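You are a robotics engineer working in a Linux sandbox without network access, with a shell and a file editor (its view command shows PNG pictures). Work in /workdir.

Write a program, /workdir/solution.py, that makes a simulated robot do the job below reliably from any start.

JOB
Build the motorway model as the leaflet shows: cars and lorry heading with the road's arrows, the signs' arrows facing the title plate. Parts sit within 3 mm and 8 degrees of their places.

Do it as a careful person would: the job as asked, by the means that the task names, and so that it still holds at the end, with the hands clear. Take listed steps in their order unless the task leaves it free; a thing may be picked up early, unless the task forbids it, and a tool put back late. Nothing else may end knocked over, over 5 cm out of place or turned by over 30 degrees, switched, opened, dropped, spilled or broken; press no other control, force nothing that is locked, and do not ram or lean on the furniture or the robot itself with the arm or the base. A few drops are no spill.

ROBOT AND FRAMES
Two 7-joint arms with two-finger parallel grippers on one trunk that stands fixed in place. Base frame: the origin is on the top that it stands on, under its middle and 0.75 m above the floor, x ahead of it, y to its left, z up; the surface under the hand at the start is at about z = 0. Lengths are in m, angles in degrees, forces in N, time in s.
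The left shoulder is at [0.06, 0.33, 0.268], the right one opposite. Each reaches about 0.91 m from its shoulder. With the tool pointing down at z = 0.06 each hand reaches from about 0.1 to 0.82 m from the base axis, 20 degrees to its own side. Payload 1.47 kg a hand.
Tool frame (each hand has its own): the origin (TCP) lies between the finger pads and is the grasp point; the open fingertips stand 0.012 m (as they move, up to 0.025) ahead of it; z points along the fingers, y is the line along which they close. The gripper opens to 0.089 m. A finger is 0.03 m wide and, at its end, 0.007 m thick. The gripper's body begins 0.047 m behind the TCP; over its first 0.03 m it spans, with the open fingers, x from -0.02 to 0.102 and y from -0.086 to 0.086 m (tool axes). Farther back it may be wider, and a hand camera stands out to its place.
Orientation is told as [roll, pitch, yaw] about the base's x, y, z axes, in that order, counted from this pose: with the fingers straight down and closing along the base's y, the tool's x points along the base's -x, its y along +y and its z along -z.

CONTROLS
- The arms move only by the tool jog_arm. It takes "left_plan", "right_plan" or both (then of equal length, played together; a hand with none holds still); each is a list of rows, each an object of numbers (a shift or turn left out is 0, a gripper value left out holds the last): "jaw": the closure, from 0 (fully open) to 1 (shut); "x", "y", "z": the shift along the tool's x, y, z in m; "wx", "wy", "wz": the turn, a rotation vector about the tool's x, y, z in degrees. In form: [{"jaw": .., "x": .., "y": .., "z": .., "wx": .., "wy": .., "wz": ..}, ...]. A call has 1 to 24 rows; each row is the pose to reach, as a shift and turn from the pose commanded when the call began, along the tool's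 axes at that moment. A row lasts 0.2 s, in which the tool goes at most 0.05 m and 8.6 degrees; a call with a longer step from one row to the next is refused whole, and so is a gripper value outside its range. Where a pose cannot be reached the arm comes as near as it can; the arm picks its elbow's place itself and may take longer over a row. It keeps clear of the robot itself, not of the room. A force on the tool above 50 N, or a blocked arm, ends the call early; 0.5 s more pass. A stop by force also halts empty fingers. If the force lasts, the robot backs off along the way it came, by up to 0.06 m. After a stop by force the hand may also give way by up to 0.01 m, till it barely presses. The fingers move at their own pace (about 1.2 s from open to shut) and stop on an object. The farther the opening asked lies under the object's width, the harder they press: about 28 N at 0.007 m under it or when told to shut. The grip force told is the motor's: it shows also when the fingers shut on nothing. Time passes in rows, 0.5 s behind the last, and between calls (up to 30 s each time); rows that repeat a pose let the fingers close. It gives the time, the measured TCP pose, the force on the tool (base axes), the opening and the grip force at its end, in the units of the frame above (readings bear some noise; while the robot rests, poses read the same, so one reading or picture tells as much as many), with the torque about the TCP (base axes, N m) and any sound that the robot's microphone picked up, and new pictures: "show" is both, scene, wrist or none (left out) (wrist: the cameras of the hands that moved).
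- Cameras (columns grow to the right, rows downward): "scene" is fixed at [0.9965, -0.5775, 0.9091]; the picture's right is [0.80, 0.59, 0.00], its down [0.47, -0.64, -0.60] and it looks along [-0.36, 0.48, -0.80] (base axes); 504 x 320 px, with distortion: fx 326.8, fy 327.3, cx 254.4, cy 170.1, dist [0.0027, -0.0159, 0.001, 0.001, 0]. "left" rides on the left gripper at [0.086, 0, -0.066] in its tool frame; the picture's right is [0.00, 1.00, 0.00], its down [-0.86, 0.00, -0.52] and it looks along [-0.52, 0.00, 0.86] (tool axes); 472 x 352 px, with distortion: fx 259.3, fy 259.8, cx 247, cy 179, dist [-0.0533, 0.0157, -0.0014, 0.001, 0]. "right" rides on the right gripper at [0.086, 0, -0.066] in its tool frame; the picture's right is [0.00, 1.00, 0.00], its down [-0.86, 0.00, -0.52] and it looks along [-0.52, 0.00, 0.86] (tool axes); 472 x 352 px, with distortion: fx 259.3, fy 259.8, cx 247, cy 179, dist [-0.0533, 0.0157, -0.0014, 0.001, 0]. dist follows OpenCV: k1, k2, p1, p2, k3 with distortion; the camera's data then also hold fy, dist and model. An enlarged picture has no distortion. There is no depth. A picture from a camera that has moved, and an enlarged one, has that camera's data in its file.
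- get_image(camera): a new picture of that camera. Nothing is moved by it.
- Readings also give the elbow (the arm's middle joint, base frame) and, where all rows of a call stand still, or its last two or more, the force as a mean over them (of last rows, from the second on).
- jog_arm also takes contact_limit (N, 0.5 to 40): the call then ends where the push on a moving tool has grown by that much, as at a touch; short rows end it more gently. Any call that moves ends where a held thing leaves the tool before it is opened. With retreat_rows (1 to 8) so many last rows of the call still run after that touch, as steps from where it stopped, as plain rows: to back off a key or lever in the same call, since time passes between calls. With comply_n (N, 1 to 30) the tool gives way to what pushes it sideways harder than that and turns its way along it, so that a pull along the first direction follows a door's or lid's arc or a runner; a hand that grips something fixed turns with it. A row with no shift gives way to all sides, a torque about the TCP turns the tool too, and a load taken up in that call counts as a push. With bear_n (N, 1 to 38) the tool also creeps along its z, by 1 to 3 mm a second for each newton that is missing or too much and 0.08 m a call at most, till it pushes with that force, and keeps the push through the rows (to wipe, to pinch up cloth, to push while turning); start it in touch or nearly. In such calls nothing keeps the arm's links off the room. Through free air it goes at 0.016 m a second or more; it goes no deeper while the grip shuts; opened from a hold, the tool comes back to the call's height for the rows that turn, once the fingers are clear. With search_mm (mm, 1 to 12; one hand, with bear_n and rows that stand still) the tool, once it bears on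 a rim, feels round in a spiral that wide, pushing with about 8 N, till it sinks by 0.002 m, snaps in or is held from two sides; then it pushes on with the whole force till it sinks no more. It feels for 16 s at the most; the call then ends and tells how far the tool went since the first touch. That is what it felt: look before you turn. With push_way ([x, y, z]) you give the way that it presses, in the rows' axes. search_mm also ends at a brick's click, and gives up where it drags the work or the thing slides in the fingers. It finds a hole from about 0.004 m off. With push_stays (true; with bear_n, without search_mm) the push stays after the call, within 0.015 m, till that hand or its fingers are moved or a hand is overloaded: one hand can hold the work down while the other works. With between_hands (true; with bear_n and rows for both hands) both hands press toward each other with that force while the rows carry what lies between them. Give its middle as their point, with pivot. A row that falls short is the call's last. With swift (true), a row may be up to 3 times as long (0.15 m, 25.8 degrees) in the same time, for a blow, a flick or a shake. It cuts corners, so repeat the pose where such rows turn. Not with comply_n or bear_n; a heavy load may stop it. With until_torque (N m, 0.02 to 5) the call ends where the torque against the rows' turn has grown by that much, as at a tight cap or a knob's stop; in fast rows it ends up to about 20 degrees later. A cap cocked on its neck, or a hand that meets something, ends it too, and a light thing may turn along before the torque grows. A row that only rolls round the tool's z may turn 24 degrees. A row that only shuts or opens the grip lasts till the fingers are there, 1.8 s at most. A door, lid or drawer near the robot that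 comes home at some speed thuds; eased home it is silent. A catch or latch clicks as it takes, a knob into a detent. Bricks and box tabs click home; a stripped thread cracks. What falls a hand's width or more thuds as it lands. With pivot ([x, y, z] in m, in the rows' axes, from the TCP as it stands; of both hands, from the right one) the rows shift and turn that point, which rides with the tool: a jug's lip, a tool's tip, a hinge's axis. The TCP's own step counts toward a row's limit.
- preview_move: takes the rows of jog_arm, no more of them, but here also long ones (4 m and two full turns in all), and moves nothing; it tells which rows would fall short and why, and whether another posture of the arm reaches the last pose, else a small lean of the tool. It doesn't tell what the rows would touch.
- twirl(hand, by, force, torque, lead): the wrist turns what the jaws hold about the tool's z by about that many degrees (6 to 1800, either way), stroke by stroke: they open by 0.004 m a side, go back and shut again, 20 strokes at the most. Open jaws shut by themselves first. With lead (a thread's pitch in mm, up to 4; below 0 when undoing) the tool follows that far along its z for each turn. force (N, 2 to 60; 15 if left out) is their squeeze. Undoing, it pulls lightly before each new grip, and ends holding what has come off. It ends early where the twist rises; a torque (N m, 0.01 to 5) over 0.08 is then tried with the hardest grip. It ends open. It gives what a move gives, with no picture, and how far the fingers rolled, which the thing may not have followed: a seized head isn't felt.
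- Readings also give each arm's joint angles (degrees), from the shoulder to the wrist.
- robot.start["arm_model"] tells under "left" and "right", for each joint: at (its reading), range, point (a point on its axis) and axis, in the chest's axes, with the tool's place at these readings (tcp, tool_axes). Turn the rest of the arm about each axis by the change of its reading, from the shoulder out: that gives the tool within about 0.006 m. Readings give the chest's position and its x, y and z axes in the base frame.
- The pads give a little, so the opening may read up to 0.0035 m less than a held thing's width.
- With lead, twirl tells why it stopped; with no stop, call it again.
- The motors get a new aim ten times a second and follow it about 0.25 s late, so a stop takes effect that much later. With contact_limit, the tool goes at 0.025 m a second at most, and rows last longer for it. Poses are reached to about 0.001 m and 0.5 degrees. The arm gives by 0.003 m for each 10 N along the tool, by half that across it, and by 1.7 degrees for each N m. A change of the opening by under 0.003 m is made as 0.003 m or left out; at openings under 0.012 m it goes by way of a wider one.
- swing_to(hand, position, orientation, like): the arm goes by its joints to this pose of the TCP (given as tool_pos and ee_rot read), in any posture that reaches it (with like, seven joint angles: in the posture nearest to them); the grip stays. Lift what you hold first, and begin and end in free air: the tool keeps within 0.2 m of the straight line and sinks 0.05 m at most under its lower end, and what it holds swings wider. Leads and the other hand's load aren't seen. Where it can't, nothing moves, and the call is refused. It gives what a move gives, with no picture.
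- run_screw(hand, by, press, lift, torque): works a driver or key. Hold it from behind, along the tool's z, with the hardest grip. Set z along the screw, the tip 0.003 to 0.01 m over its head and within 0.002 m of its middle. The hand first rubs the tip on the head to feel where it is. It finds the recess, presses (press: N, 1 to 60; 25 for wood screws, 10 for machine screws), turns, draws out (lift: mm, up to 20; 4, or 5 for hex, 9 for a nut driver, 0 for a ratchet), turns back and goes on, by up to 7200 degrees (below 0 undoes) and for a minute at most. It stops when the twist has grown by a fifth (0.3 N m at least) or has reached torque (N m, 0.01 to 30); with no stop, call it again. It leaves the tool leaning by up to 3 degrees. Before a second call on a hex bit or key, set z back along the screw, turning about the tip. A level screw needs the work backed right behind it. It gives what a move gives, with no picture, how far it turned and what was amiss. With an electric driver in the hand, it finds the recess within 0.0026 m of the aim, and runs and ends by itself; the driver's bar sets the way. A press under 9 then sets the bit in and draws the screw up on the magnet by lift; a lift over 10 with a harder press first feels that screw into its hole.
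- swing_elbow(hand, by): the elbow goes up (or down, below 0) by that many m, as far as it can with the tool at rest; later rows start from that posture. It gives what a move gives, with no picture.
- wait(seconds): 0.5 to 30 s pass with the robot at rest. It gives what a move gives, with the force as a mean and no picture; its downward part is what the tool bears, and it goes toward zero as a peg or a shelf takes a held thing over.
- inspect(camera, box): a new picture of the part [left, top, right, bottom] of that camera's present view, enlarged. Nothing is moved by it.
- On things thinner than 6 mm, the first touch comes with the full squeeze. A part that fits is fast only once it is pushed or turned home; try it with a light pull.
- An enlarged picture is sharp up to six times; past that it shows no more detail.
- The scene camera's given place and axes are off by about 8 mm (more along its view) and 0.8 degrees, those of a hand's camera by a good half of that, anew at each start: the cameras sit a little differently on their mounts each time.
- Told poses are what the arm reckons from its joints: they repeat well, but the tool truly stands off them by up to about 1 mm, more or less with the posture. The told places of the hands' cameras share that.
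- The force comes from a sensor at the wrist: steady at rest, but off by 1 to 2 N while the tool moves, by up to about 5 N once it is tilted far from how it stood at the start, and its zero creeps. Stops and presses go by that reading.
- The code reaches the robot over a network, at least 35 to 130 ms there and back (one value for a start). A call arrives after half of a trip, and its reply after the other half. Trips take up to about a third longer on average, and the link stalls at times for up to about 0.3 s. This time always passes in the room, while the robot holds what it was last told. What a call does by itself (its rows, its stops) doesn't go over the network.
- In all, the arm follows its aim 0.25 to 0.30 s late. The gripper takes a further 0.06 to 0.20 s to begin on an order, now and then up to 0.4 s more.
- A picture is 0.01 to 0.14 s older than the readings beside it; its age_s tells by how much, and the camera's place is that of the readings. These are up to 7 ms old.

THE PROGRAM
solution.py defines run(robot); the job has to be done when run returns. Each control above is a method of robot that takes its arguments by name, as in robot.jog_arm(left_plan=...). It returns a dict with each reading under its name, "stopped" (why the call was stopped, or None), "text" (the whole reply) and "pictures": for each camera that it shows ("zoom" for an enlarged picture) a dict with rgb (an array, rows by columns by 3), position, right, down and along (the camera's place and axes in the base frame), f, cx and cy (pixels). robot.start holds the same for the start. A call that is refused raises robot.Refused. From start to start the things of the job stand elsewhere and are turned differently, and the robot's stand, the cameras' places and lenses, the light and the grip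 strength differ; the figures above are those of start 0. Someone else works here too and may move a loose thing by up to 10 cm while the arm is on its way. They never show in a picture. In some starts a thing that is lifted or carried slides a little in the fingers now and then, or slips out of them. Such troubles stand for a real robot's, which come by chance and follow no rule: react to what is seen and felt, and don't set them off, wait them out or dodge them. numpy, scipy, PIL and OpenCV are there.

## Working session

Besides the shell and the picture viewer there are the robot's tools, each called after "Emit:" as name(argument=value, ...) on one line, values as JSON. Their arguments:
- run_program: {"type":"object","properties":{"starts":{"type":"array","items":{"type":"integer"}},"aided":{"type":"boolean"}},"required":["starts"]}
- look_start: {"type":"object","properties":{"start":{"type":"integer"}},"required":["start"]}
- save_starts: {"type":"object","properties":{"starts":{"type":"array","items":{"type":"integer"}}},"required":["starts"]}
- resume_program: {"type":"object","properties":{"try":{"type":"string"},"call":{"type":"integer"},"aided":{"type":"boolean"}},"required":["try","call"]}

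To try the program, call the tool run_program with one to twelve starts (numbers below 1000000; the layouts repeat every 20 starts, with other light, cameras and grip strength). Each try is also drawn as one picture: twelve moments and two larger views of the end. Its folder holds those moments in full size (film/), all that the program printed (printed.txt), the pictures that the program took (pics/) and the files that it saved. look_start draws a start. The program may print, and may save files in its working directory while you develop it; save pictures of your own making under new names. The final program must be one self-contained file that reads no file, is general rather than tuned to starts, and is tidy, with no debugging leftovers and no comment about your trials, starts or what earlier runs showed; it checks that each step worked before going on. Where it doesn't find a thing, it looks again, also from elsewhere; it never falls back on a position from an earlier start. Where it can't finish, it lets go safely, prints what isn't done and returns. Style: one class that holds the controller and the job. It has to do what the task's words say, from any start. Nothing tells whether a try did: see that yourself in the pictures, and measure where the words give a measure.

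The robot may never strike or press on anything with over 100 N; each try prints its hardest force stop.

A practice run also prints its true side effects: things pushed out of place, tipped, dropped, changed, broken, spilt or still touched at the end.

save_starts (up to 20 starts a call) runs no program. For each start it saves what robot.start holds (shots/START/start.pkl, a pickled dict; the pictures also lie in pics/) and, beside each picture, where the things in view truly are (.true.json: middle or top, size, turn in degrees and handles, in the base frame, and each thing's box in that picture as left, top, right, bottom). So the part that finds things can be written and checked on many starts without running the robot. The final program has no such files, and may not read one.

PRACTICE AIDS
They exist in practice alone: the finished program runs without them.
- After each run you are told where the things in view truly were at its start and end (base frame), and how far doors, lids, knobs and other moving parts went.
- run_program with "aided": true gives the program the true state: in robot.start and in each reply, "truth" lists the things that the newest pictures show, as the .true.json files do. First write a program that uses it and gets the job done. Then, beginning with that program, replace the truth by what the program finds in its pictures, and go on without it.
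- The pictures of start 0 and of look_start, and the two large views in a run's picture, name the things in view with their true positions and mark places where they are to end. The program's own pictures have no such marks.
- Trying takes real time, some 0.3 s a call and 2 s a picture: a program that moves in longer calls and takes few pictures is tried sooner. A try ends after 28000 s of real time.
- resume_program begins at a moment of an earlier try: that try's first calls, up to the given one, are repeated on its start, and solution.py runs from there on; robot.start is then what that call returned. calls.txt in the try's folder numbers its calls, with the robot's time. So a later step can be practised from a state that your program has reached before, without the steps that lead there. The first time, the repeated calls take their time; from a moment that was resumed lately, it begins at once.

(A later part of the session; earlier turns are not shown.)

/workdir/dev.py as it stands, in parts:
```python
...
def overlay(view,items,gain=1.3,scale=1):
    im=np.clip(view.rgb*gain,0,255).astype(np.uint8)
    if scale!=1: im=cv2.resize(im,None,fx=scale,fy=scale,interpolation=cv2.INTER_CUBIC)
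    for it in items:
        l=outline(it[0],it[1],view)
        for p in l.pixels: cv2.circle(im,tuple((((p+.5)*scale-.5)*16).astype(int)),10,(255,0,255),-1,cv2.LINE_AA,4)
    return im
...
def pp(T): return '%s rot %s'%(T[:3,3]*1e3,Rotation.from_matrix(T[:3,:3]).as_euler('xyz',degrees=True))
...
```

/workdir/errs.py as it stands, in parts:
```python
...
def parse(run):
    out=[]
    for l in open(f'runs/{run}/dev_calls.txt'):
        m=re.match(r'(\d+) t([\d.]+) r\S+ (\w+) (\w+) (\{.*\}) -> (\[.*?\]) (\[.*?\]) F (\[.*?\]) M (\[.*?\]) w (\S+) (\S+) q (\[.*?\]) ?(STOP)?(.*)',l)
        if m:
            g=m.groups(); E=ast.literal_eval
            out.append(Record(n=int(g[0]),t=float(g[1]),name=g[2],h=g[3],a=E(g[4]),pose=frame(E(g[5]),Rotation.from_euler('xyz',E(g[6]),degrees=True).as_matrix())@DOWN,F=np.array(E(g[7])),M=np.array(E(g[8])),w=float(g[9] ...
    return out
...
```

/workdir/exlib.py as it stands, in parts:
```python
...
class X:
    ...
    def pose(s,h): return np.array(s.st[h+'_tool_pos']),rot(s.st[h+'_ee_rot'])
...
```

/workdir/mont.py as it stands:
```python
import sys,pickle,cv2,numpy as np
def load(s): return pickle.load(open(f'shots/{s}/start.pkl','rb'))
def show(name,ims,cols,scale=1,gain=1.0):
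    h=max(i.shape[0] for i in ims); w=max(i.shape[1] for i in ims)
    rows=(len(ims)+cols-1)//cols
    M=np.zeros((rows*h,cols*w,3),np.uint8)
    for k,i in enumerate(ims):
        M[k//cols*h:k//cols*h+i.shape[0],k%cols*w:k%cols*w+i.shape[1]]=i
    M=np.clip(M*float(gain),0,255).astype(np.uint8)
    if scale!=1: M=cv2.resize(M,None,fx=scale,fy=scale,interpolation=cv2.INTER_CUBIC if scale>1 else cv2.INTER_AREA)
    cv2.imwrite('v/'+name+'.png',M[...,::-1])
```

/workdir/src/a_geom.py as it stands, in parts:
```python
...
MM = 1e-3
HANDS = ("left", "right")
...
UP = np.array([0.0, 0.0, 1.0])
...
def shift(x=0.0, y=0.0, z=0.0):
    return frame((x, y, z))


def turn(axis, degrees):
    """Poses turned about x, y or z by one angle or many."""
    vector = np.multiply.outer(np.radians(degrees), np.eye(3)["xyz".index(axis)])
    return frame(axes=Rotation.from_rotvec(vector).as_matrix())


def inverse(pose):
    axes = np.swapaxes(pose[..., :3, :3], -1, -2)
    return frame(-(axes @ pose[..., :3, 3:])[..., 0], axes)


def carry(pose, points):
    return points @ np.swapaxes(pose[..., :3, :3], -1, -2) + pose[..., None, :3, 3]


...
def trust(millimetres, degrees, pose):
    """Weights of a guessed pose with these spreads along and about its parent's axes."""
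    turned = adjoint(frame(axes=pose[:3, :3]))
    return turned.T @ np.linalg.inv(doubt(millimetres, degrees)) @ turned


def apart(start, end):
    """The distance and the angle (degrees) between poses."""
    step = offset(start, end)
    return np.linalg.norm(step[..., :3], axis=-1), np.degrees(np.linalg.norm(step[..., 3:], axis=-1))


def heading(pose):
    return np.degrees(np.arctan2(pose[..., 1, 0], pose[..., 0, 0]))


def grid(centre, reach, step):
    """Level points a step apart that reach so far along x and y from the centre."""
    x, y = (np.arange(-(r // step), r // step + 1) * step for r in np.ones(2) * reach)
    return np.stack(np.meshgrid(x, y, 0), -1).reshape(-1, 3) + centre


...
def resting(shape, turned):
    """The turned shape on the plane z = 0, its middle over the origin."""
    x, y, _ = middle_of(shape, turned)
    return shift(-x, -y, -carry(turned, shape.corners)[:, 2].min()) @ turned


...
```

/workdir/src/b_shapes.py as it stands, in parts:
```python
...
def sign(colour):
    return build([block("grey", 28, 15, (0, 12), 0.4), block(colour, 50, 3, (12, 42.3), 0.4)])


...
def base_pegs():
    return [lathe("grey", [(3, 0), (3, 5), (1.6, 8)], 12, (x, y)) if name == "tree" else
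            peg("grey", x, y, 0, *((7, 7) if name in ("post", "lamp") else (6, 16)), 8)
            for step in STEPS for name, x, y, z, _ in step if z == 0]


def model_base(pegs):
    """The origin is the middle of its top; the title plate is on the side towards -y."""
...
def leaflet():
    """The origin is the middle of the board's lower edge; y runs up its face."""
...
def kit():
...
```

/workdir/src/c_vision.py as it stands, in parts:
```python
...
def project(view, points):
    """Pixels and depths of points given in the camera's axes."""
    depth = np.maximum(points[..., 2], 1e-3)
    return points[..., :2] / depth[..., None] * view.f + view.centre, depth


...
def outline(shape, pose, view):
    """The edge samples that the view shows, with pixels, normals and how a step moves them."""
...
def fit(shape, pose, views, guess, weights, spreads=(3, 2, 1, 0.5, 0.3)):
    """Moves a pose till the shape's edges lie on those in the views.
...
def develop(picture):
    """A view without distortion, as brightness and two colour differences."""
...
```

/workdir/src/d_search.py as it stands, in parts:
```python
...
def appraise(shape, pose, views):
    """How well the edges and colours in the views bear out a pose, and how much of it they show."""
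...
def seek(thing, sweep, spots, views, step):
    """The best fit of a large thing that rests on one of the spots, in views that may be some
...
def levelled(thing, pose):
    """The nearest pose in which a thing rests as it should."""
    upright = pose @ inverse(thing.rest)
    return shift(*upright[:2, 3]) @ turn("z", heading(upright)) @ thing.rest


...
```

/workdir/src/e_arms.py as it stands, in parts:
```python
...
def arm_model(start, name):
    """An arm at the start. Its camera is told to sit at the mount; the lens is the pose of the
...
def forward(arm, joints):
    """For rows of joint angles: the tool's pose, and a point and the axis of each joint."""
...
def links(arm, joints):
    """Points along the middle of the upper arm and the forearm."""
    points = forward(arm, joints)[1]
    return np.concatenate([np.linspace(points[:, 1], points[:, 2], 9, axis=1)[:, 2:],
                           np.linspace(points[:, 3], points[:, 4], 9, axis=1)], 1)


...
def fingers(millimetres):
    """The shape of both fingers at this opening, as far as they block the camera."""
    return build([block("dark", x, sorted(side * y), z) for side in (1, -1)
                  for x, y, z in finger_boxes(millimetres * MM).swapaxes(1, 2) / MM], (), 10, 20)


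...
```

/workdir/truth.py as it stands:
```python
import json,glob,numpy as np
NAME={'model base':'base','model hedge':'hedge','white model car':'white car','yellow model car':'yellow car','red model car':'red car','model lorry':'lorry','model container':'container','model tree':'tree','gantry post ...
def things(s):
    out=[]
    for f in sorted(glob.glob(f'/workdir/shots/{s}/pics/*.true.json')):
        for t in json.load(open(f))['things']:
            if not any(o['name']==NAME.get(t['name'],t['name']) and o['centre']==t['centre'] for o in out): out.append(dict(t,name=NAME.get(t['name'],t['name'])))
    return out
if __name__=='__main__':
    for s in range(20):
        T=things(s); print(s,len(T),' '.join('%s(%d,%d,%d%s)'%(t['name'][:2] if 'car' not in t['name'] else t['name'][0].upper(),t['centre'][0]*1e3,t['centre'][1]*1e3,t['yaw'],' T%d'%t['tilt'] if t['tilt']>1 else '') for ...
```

View /workdir/v/a.png

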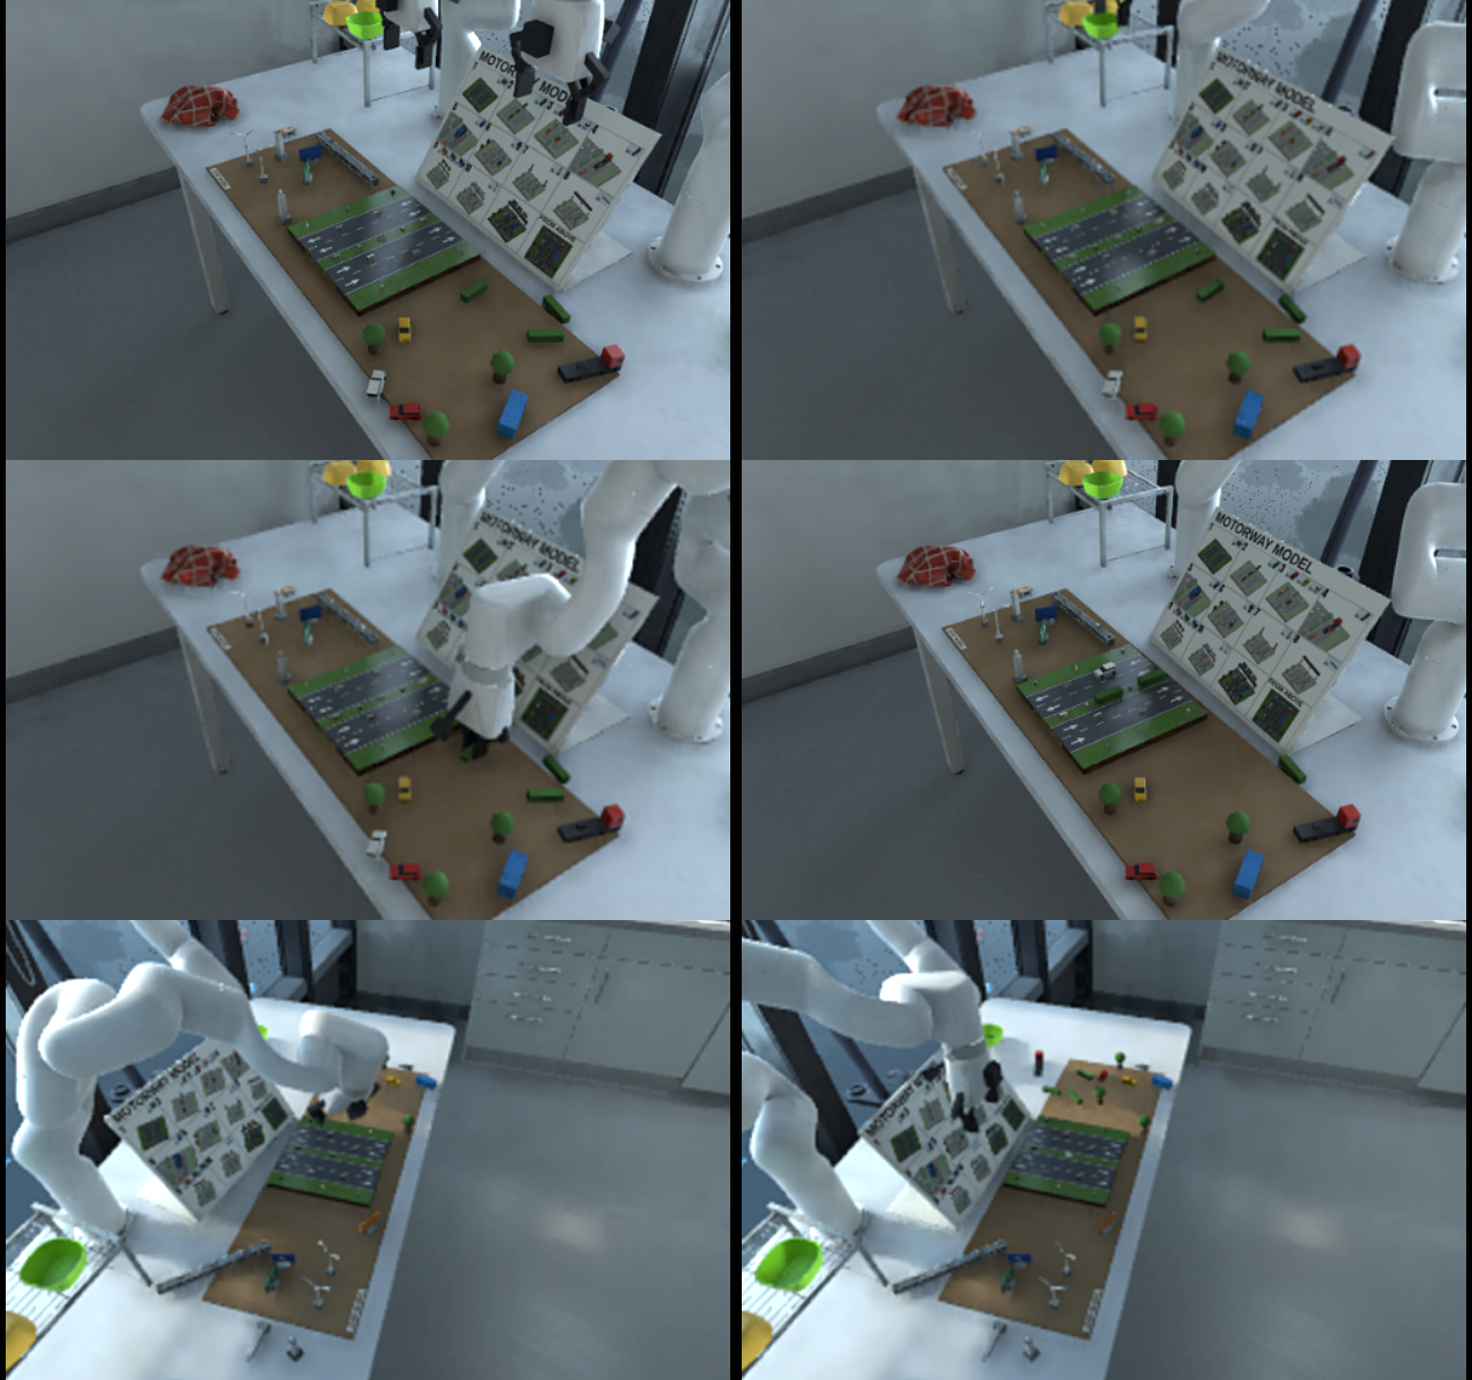

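```bash
cd /workdir && cat >> dev.py <<'EOF'
_K=None
def KIT():
    global _K
    _K=_K or kit(); return _K
def rec(run,n):
    """view n of a dev run with the state at that time"""
    d=pickle.load(open(f'/workdir/runs/{run}/dev/{n:03d}.pkl','rb')); p=dict(d['pic'],rgb=cv2.imdecode(d['pic']['rgb'],1)); v=develop(p); a=d['arms'][d['cam']]
    v.pose=v.told@a['lens']; v.tool=v.told@inverse(a['mount']); v.blockers=[(fingers(round(a['opening']/MM)),v.tool)]; v.d=d; v.a=a; v.raw=p['rgb']; v.number=n
    v.things=[(KIT()[q[0]].shape,q[1],q[0]) for q in d['parts'] if q[1] is not None]
    v.load=None if a['load'] is None else (KIT()[d['parts'][a['load']][0]].shape,v.tool@a['held'],d['parts'][a['load']][0])
    return v
EOF
cat > t_arm.py <<'EOF'
from dev import *
from errs import parse
ims=[]
for run,fs in (('007_start5',(3,6,9)),('007_start3',(1,4,7))):
    st=pickle.load(open(f'runs/{run}/dev/start.pkl','rb')); C=parse(run); L=pickle.load(open(f'runs/{run}/dev/030.pkl','rb'))['leaflet']
    p=st['pictures']['scene']; v=develop(p); B=Record(shape=model_base([]),rest=shift(z=.022)); f=seek(B,180,grid((.5,0,0),.05,.008),[v],.008)
    true=shift(.502,0,.022)@turn('z',90 if heading(f.pose)>0 else -90); g=fit(B.shape,f.pose,[v],f.pose,trust(10,1,f.pose),(5,3,2)); v.pose=true@inverse(g.pose)@v.pose
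    for k in fs:
        fn=sorted(glob.glob(f'runs/{run}/film/*.png'))[k]; t=float(fn.split('_')[-1][:-5]); im=cv2.cvtColor(cv2.imread(fn),cv2.COLOR_BGR2RGB); s=im.shape[1]/p['rgb'].shape[1]; im=cv2.resize(im,None,fx=1.5,fy=1.5); s*=1.5
        def draw(P,r,col):
            u,d=project(v,carry(inverse(v.pose),P))
            for uu,dd in zip(u,d): cv2.circle(im,tuple(((uu+.5)*s).astype(int)),max(int(r*v.f*s/dd),2),col,1)
        for h in HANDS:
            a=arm_model(st,h); cs=[c for c in C if c.h==h]; 
            q=np.radians([[np.interp(t,[c.t for c in cs],[c.q[j] for c in cs]) for j in range(7)]]) if h=='left' and run=='007_start5' or 1 else 0
            near=min(cs,key=lambda c:abs(c.t-t)); q=np.radians([max([c for c in cs if c.t<=t+.6] or cs[:1],key=lambda c:c.t).q])
            T,P,A=forward(a,q); draw(links(a,q)[0][::2],.05,(255,0,0)); 
            left=A[0,1]*np.sign(np.cross(A[0,1],UP)@(P[0,4]-P[0,0])); inner=left*(-1 if h=='left' else 1)
            draw(np.linspace(P[0,1],P[0,2],9)[:5:2]+inner*.065,.05,(0,0,255))
        draw(carry(L,np.array([[.21,.302,0],[-.21,.302,0],[.21,0,0],[-.21,0,0]])),0,(255,0,255))
        ims.append(im[:420,200:] if run=='007_start5' else im[:420,:760])
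show('a',ims,2,1,1.1)
EOF
python3 t_arm.py
```

```text
(no output)
```

View /workdir/v/a.png

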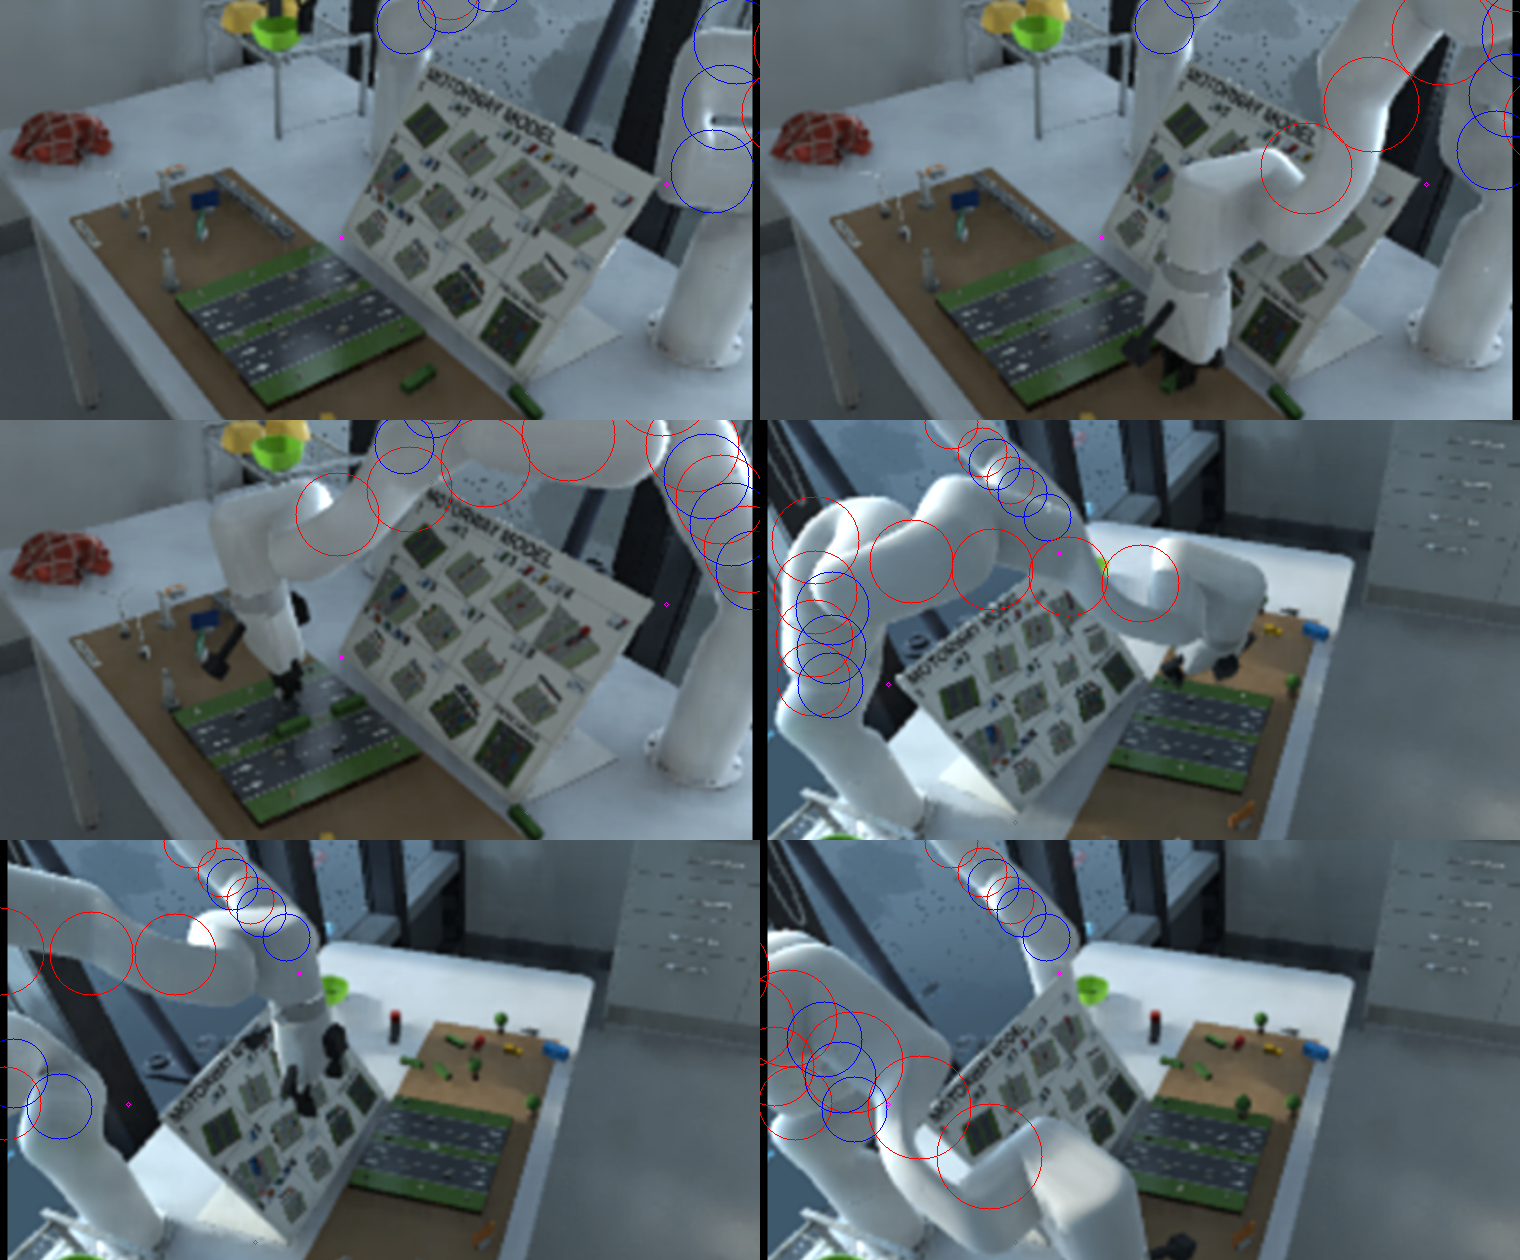

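```bash
cd /workdir && cat > t_leaf.py <<'EOF'
from dev import *
from truth import things
from mont import load
S=leaflet(); ims=[]
for run in ('007_start5','007_start3'):
    last=rec(run,30); L=last.d['leaflet']
    V=[rec(run,n) for n in range(1,10)]
    for v in V: v.pose=v.told@last.d['arms'][v.d['cam']]['lens']
    V.sort(key=lambda v:-len(outline(S,L,v).index))
    g=fit(S,L,V,L,trust(10,2,L),(4,3,2,1,.7)); print(pp(L),'|',pp(g.pose),g.support)
    ims+=[overlay(v,[(S,L)],1.2,1.5) for v in V[:2]]
show('a',ims,2)
out={}
for k in range(20):
    st=load(k); v=develop(st['pictures']['scene']); T=[t for t in things(k) if t['name']=='base'][0]; B=model_base([])
    f=seek(Record(shape=B,rest=shift(z=.022)),180,grid(np.r_[T['centre'][:2],0],.05,.008),[v],.008); true=shift(*T['centre'][:2],.022)@turn('z',T['yaw'])
    if apart(true,f.pose)[1]>90: true=true@turn('z',180)
    v.pose=shift(*(true[:3,3]-f.pose[:3,3]))@v.pose; v.clear=None
    sy=-.3 if k in(4,8,14,15,17,18) else 0
    th=Record(shape=S,rest=turn('z',90-30)@resting(S,turn('x',60))); g=seek(th,60,grid((.22,sy,0),(.12,.25),.01),[v],.01)
    th.rest=turn('z',90)@resting(S,turn('x',60)); P=levelled(th,g.pose); out[k]=P
    print(k,'%.2f'%g.score,pp(P),'top corners',carry(P,np.array([[.21,.302,0],[-.21,.302,0]]))[:,:2].ravel())
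pickle.dump(out,open('leaves.pkl','wb'))
EOF
OMP_NUM_THREADS=1 python3 t_leaf.py
```

```text
[318.338  58.374   2.   ] rot [60.     0.    89.217] | [318.811  58.43    5.436] rot [59.596  0.217 89.179] 0.5796510798427098
[301.598 -62.899   2.   ] rot [60.    0.   79.52] | [301.592 -62.947   5.04 ] rot [60.211  0.007 79.522] 0.516493822079375
0 0.34 [334.913 -75.875   2.   ] rot [60.     0.    89.603] top corners [ 0.185  0.135  0.182 -0.285]
1 0.33 [296.628  39.217   2.   ] rot [60.     0.    98.087] top corners [ 0.118  0.226  0.177 -0.19 ]
2 0.26 [305.156  38.206   2.   ] rot [60.     0.    92.391] top corners [ 0.146  0.242  0.163 -0.178]
3 0.37 [295.681 -51.318   2.   ] rot [60.     0.    79.021] top corners [ 0.187  0.184  0.107 -0.229]
4 0.33 [ 325.055 -358.915    2.   ] rot [60.     0.    90.551] top corners [ 0.172 -0.15   0.176 -0.57 ]
5 0.40 [306.943  51.208   2.   ] rot [60.     0.    90.815] top corners [ 0.153  0.259  0.159 -0.161]
6 0.39 [307.409 -41.193   2.   ] rot [60.     0.    84.296] top corners [ 0.178  0.183  0.136 -0.235]
7 0.44 [315.329  25.449   2.   ] rot [60.     0.    95.451] top corners [ 0.145  0.22   0.185 -0.198]
8 0.43 [ 323.392 -257.407    2.   ] rot [60.     0.    91.202] top corners [ 0.168 -0.051  0.177 -0.471]
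9 0.27 [299.949 -30.746   2.   ] rot [60.     0.    82.609] top corners [ 0.177  0.197  0.123 -0.22 ]
10 0.36 [313.051 -38.685   2.   ] rot [60.     0.    86.834] top corners [ 0.174  0.179  0.151 -0.24 ]
11 0.42 [305.557  55.14    2.   ] rot [60.     0.    91.993] top corners [ 0.147  0.26   0.162 -0.16 ]
12 0.28 [316.341 -40.392   2.   ] rot [60.    0.   86.85] top corners [ 0.177  0.178  0.154 -0.242]
13 0.38 [321.527  -5.482   2.   ] rot [60.     0.    95.368] top corners [ 0.152  0.189  0.191 -0.229]
14 0.34 [ 330.378 -303.138    2.   ] rot [60.     0.    92.433] top corners [ 0.171 -0.1    0.188 -0.519]
15 0.40 [ 340.508 -304.85     2.   ] rot [60.    0.   88.95] top corners [ 0.193 -0.092  0.186 -0.512]
16 0.35 [303.575  16.571   2.   ] rot [60.     0.    87.076] top corners [ 0.163  0.234  0.142 -0.185]
17 0.42 [ 333.853 -287.874    2.   ] rot [60.     0.    88.746] top corners [ 0.187 -0.075  0.178 -0.495]
18 0.37 [ 328.772 -385.533    2.   ] rot [60.     0.    93.267] top corners [ 0.166 -0.184  0.19  -0.604]
19 0.39 [270.48 -44.1    2.  ] rot [60.     0.    88.388] top corners [ 0.125  0.17   0.114 -0.25 ]
```

View /workdir/v/a.png

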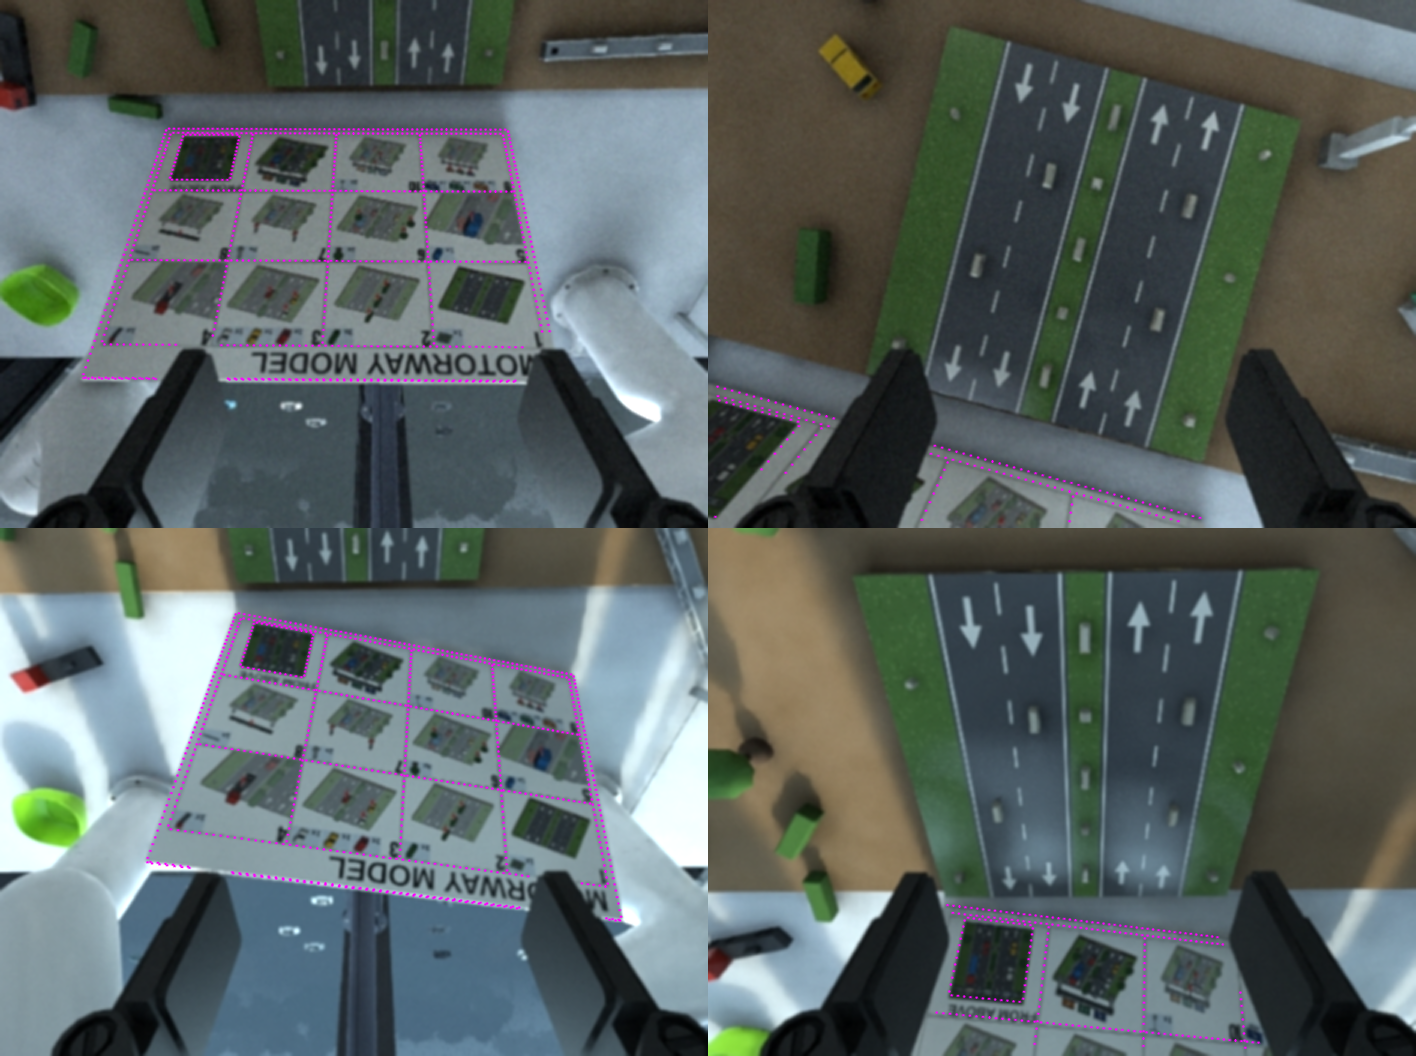

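```bash
cd /workdir && cat > vw.py <<'EOF'
from dev import *
# vw.py run n,n,n [cols] [scale]: raw picture with the state that was believed after it
run=sys.argv[1]; ims=[]; sc=float(sys.argv[4]) if len(sys.argv)>4 else 1
for n in map(int,sys.argv[2].split(',')):
    v=rec(run,n); it=[t[:2] for t in v.things]+[(model_base(base_pegs()),v.d['base'])]
    if v.load: it.append(v.load[:2])
    im=overlay(v,it if len(sys.argv)<6 else [],1.5,sc); cv2.putText(im,str(n),(5,15),0,.5,(255,255,0)); ims.append(im)
show('a',ims,int(sys.argv[3]) if len(sys.argv)>3 else 3)
EOF
python3 vw.py 007_start5 26,27,28,29,33,38 2 1.6
```

```text
(no output)
```

View /workdir/v/a.png

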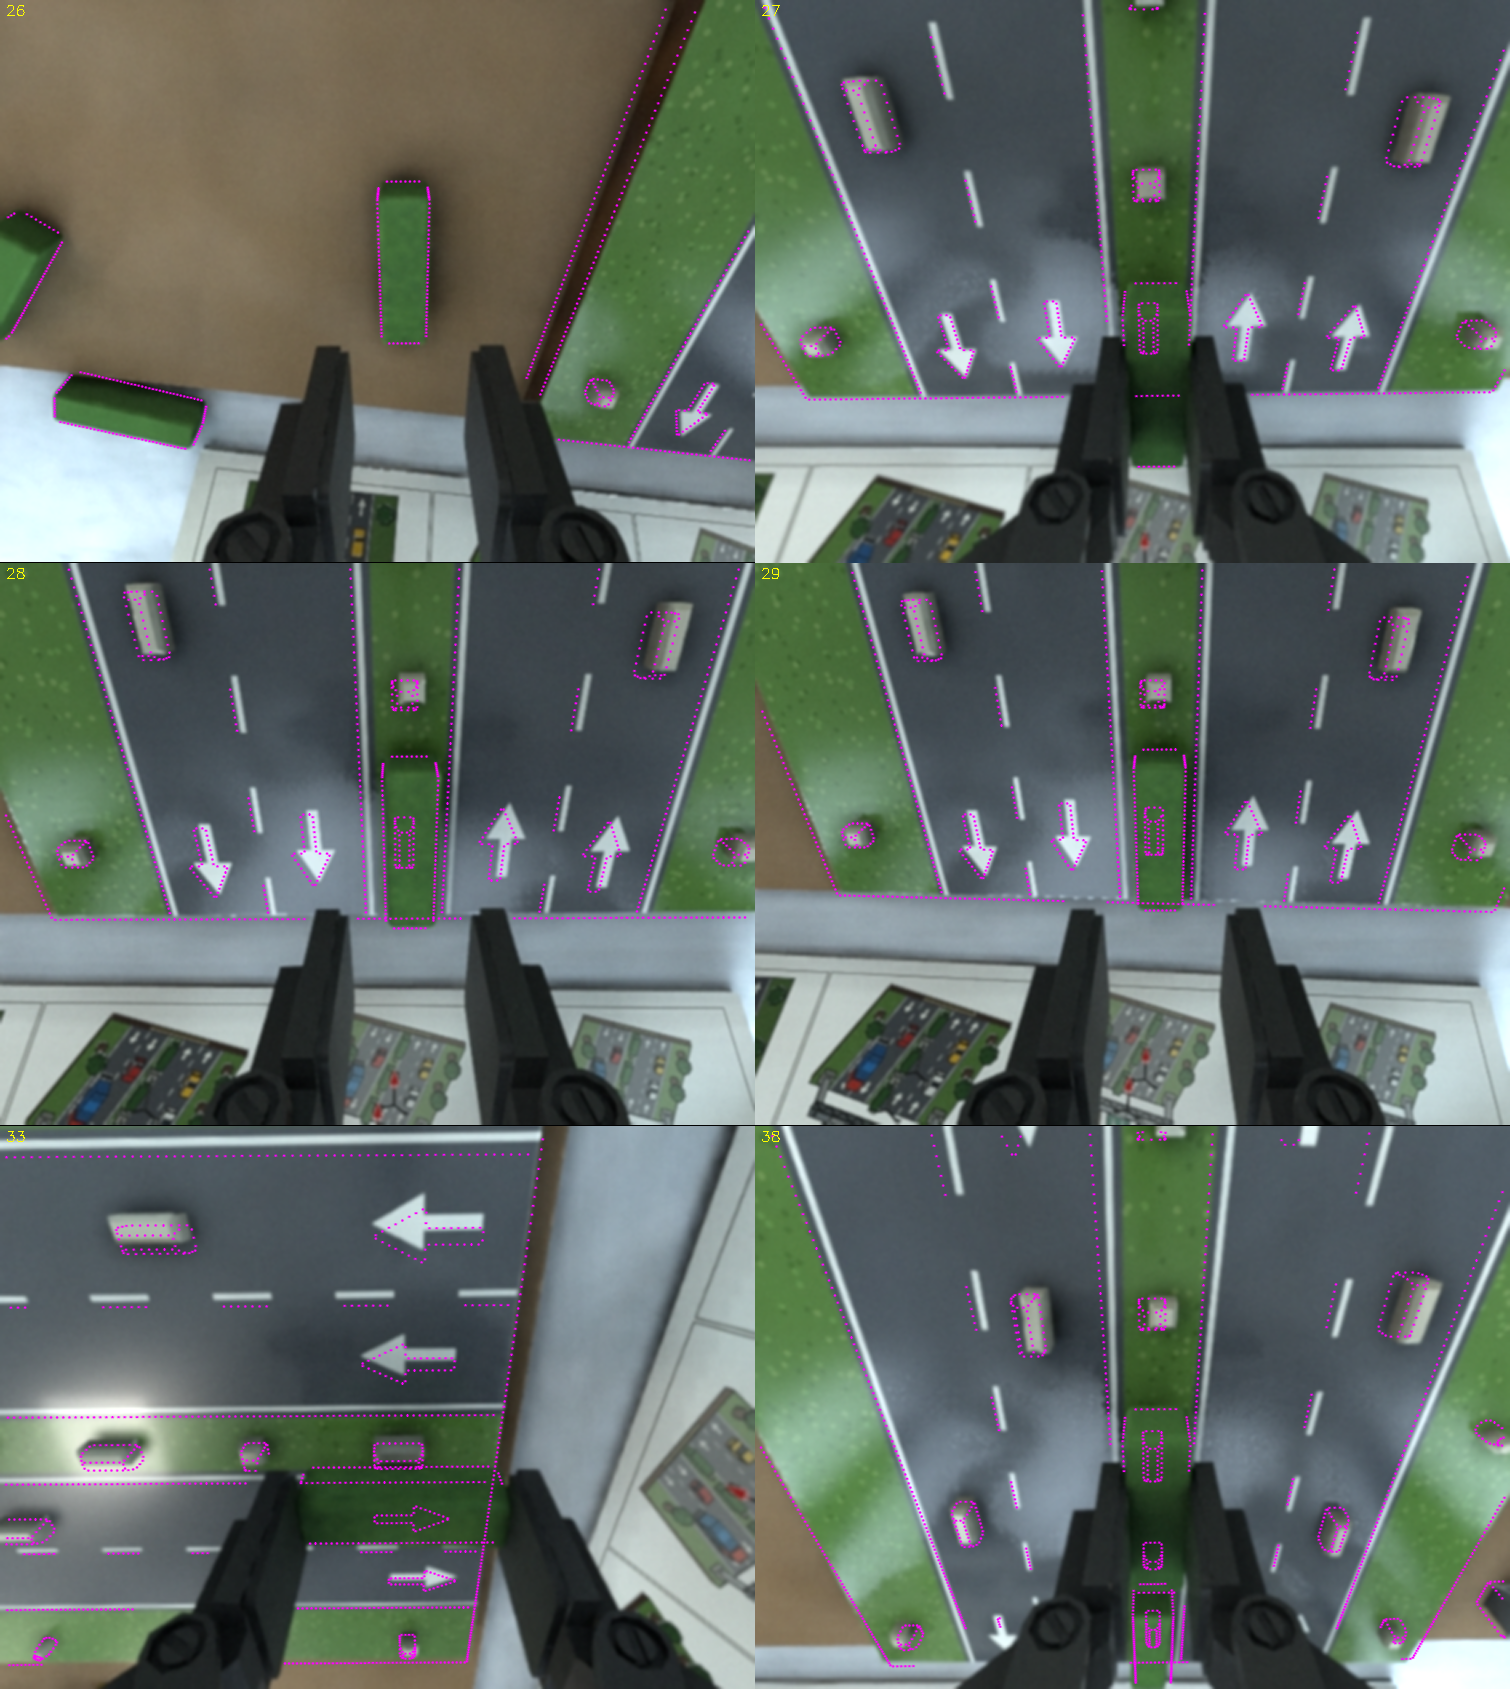

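```bash
cd /workdir && python3 vw.py 007_start3 34,36,66,68,70,71 2 1.6
```

```text
(no output)
```

View /workdir/v/a.png

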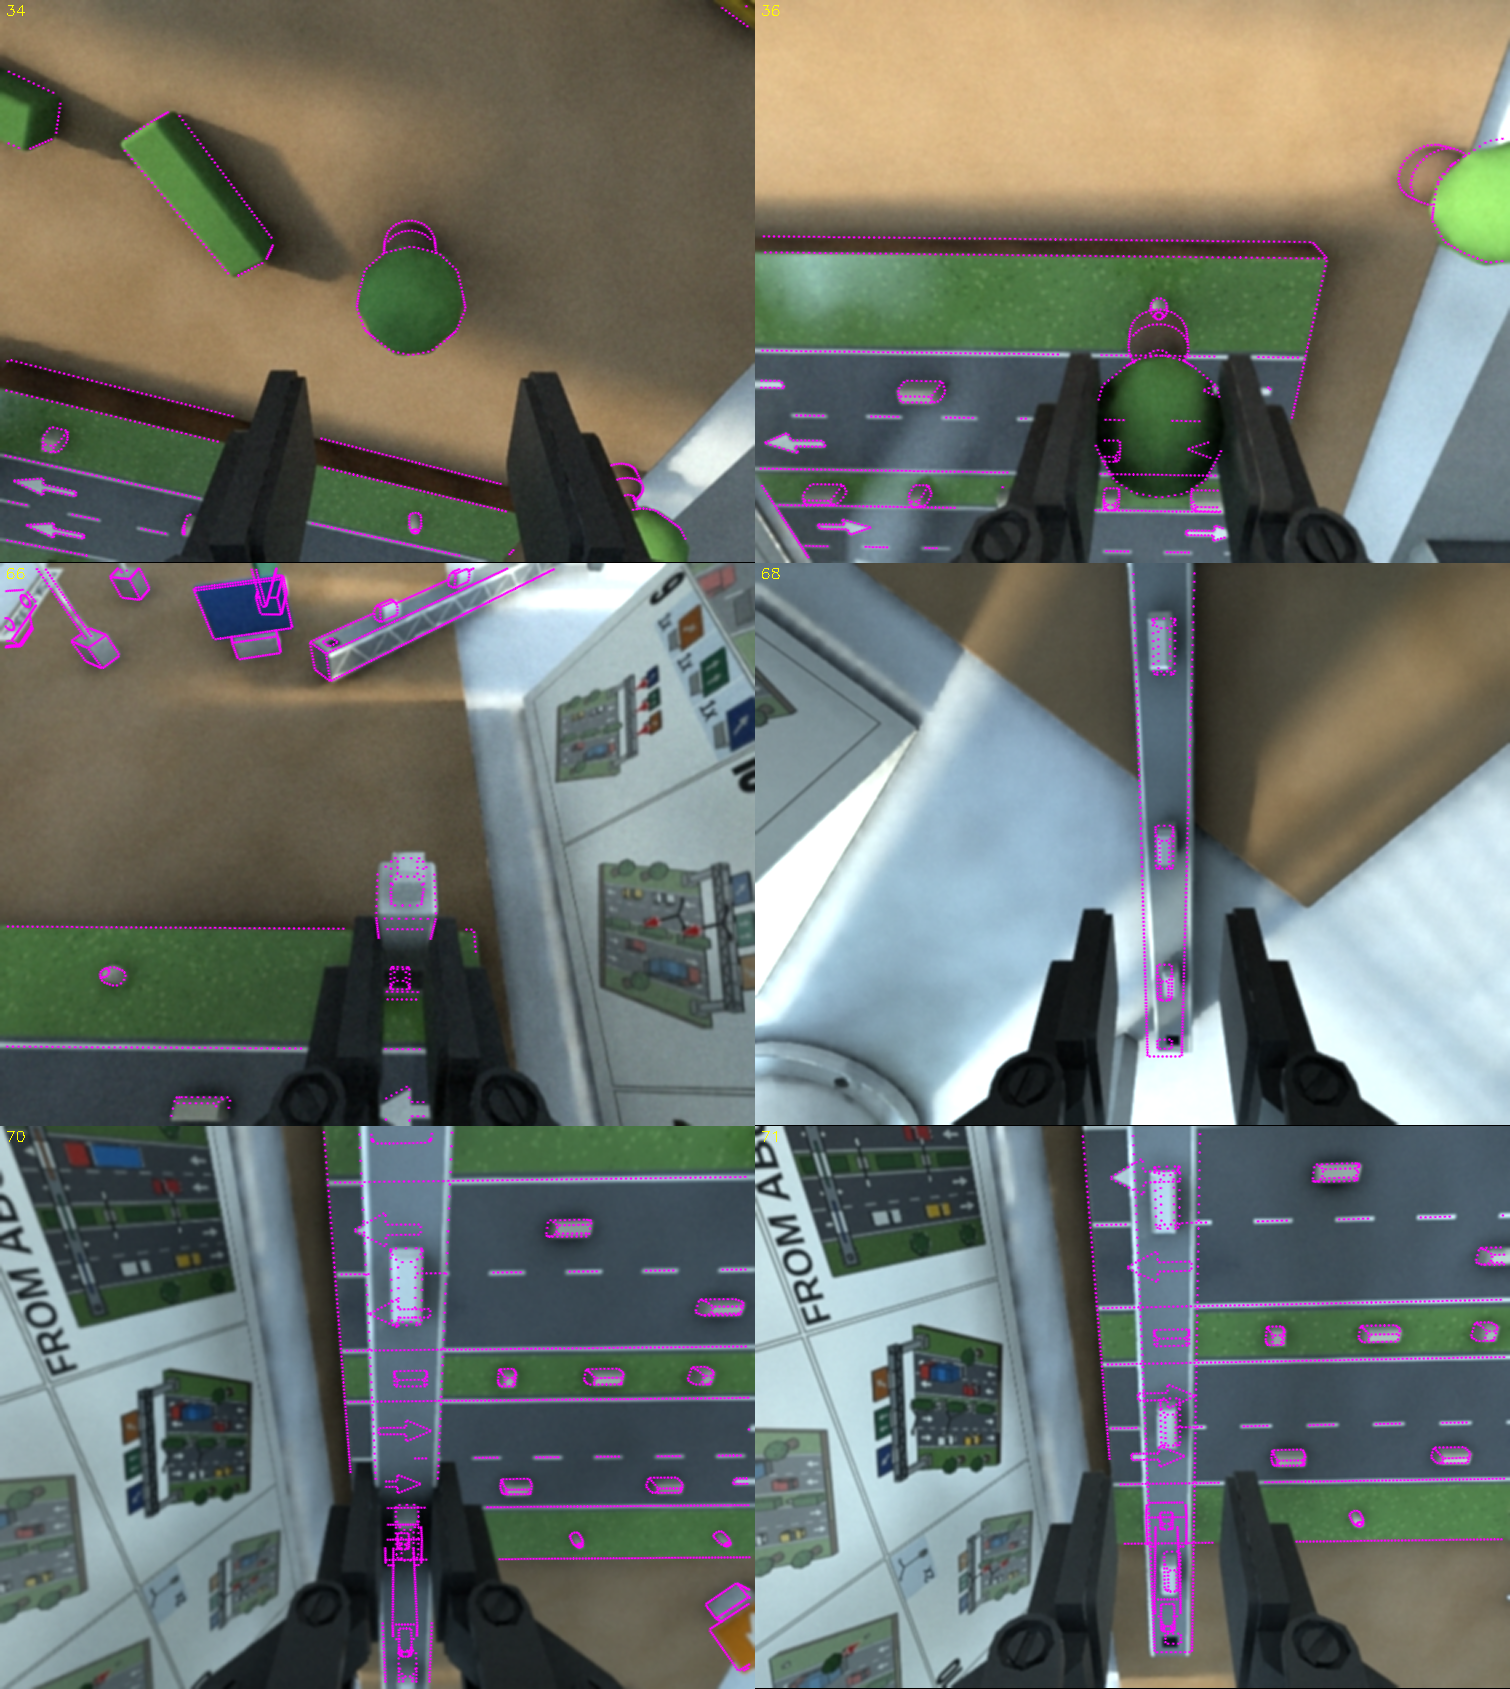

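```bash
cd /workdir && cat > t_beam.py <<'EOF'
from dev import *
S=KIT()['beam'].shape; ims=[]
def crop(v,P,s=3,pad=12,raw=True,S=S):
    u=project(v,carry(inverse(v.pose)@P,S.corners))[0]; lo=np.maximum(u.min(0)-pad,0).astype(int); hi=np.minimum(u.max(0)+pad,v.rgb.shape[1::-1]).astype(int)
    im=overlay(v,[] if raw else [(S,P)],1.4,s); return im[lo[1]*s:hi[1]*s,lo[0]*s:hi[0]*s]
if __name__=='__main__':
  for run in ('007_start3','007_start5'):
    P=[q[1] for q in rec(run,34).d['parts'] if q[0]=='beam'][0]; R=[]
    for n in range(1,68 if run[-1]=='3' else 40):
        v=rec(run,n); l=outline(S,P,v)
        if len(l.index)>300: R.append((np.median(l.gain)*len(l.index)**.5,n,len(l.index),round(appraise(S,P,[v]).score,2)))
    R.sort(reverse=True); print(run,[(r[1],r[2],r[3]) for r in R])
    for r in R[:2]: ims.append(crop(rec(run,r[1]),P))
  ims.append(cv2.resize(rec('007_start3',71).raw[:,190:330],None,fx=2.2,fy=2.2,interpolation=cv2.INTER_CUBIC)); ims.append(cv2.resize(rec('007_start3',68).raw[:,190:330],None,fx=2.2,fy=2.2,interpolation=cv2.INTER_CUBIC))
  print([i.shape for i in ims]); show('a',ims[:4],2); show('b',ims[4:],2)
EOF
python3 t_beam.py
```

```text
007_start3 [(20, 543, np.float64(0.54)), (23, 442, np.float64(0.52)), (25, 536, np.float64(0.56)), (18, 405, np.float64(0.48)), (24, 376, np.float64(0.62)), (66, 371, np.float64(0.49)), (17, 445, np.float64(0.42)), (16, 555, np.float64(0.41)), (21, 328, np.float64(0.53)), (22, 317, np.float64(0.49)), (8, 332, np.float64(0.44)), (3, 313, np.float64(0.34))]
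007_start5 [(11, 451, np.float64(0.55)), (10, 567, np.float64(0.58)), (13, 352, np.float64(0.6)), (12, 313, np.float64(0.64))]
[(558, 723, 3), (567, 561, 3), (609, 243, 3), (534, 171, 3), (772, 308, 3), (772, 308, 3)]
```

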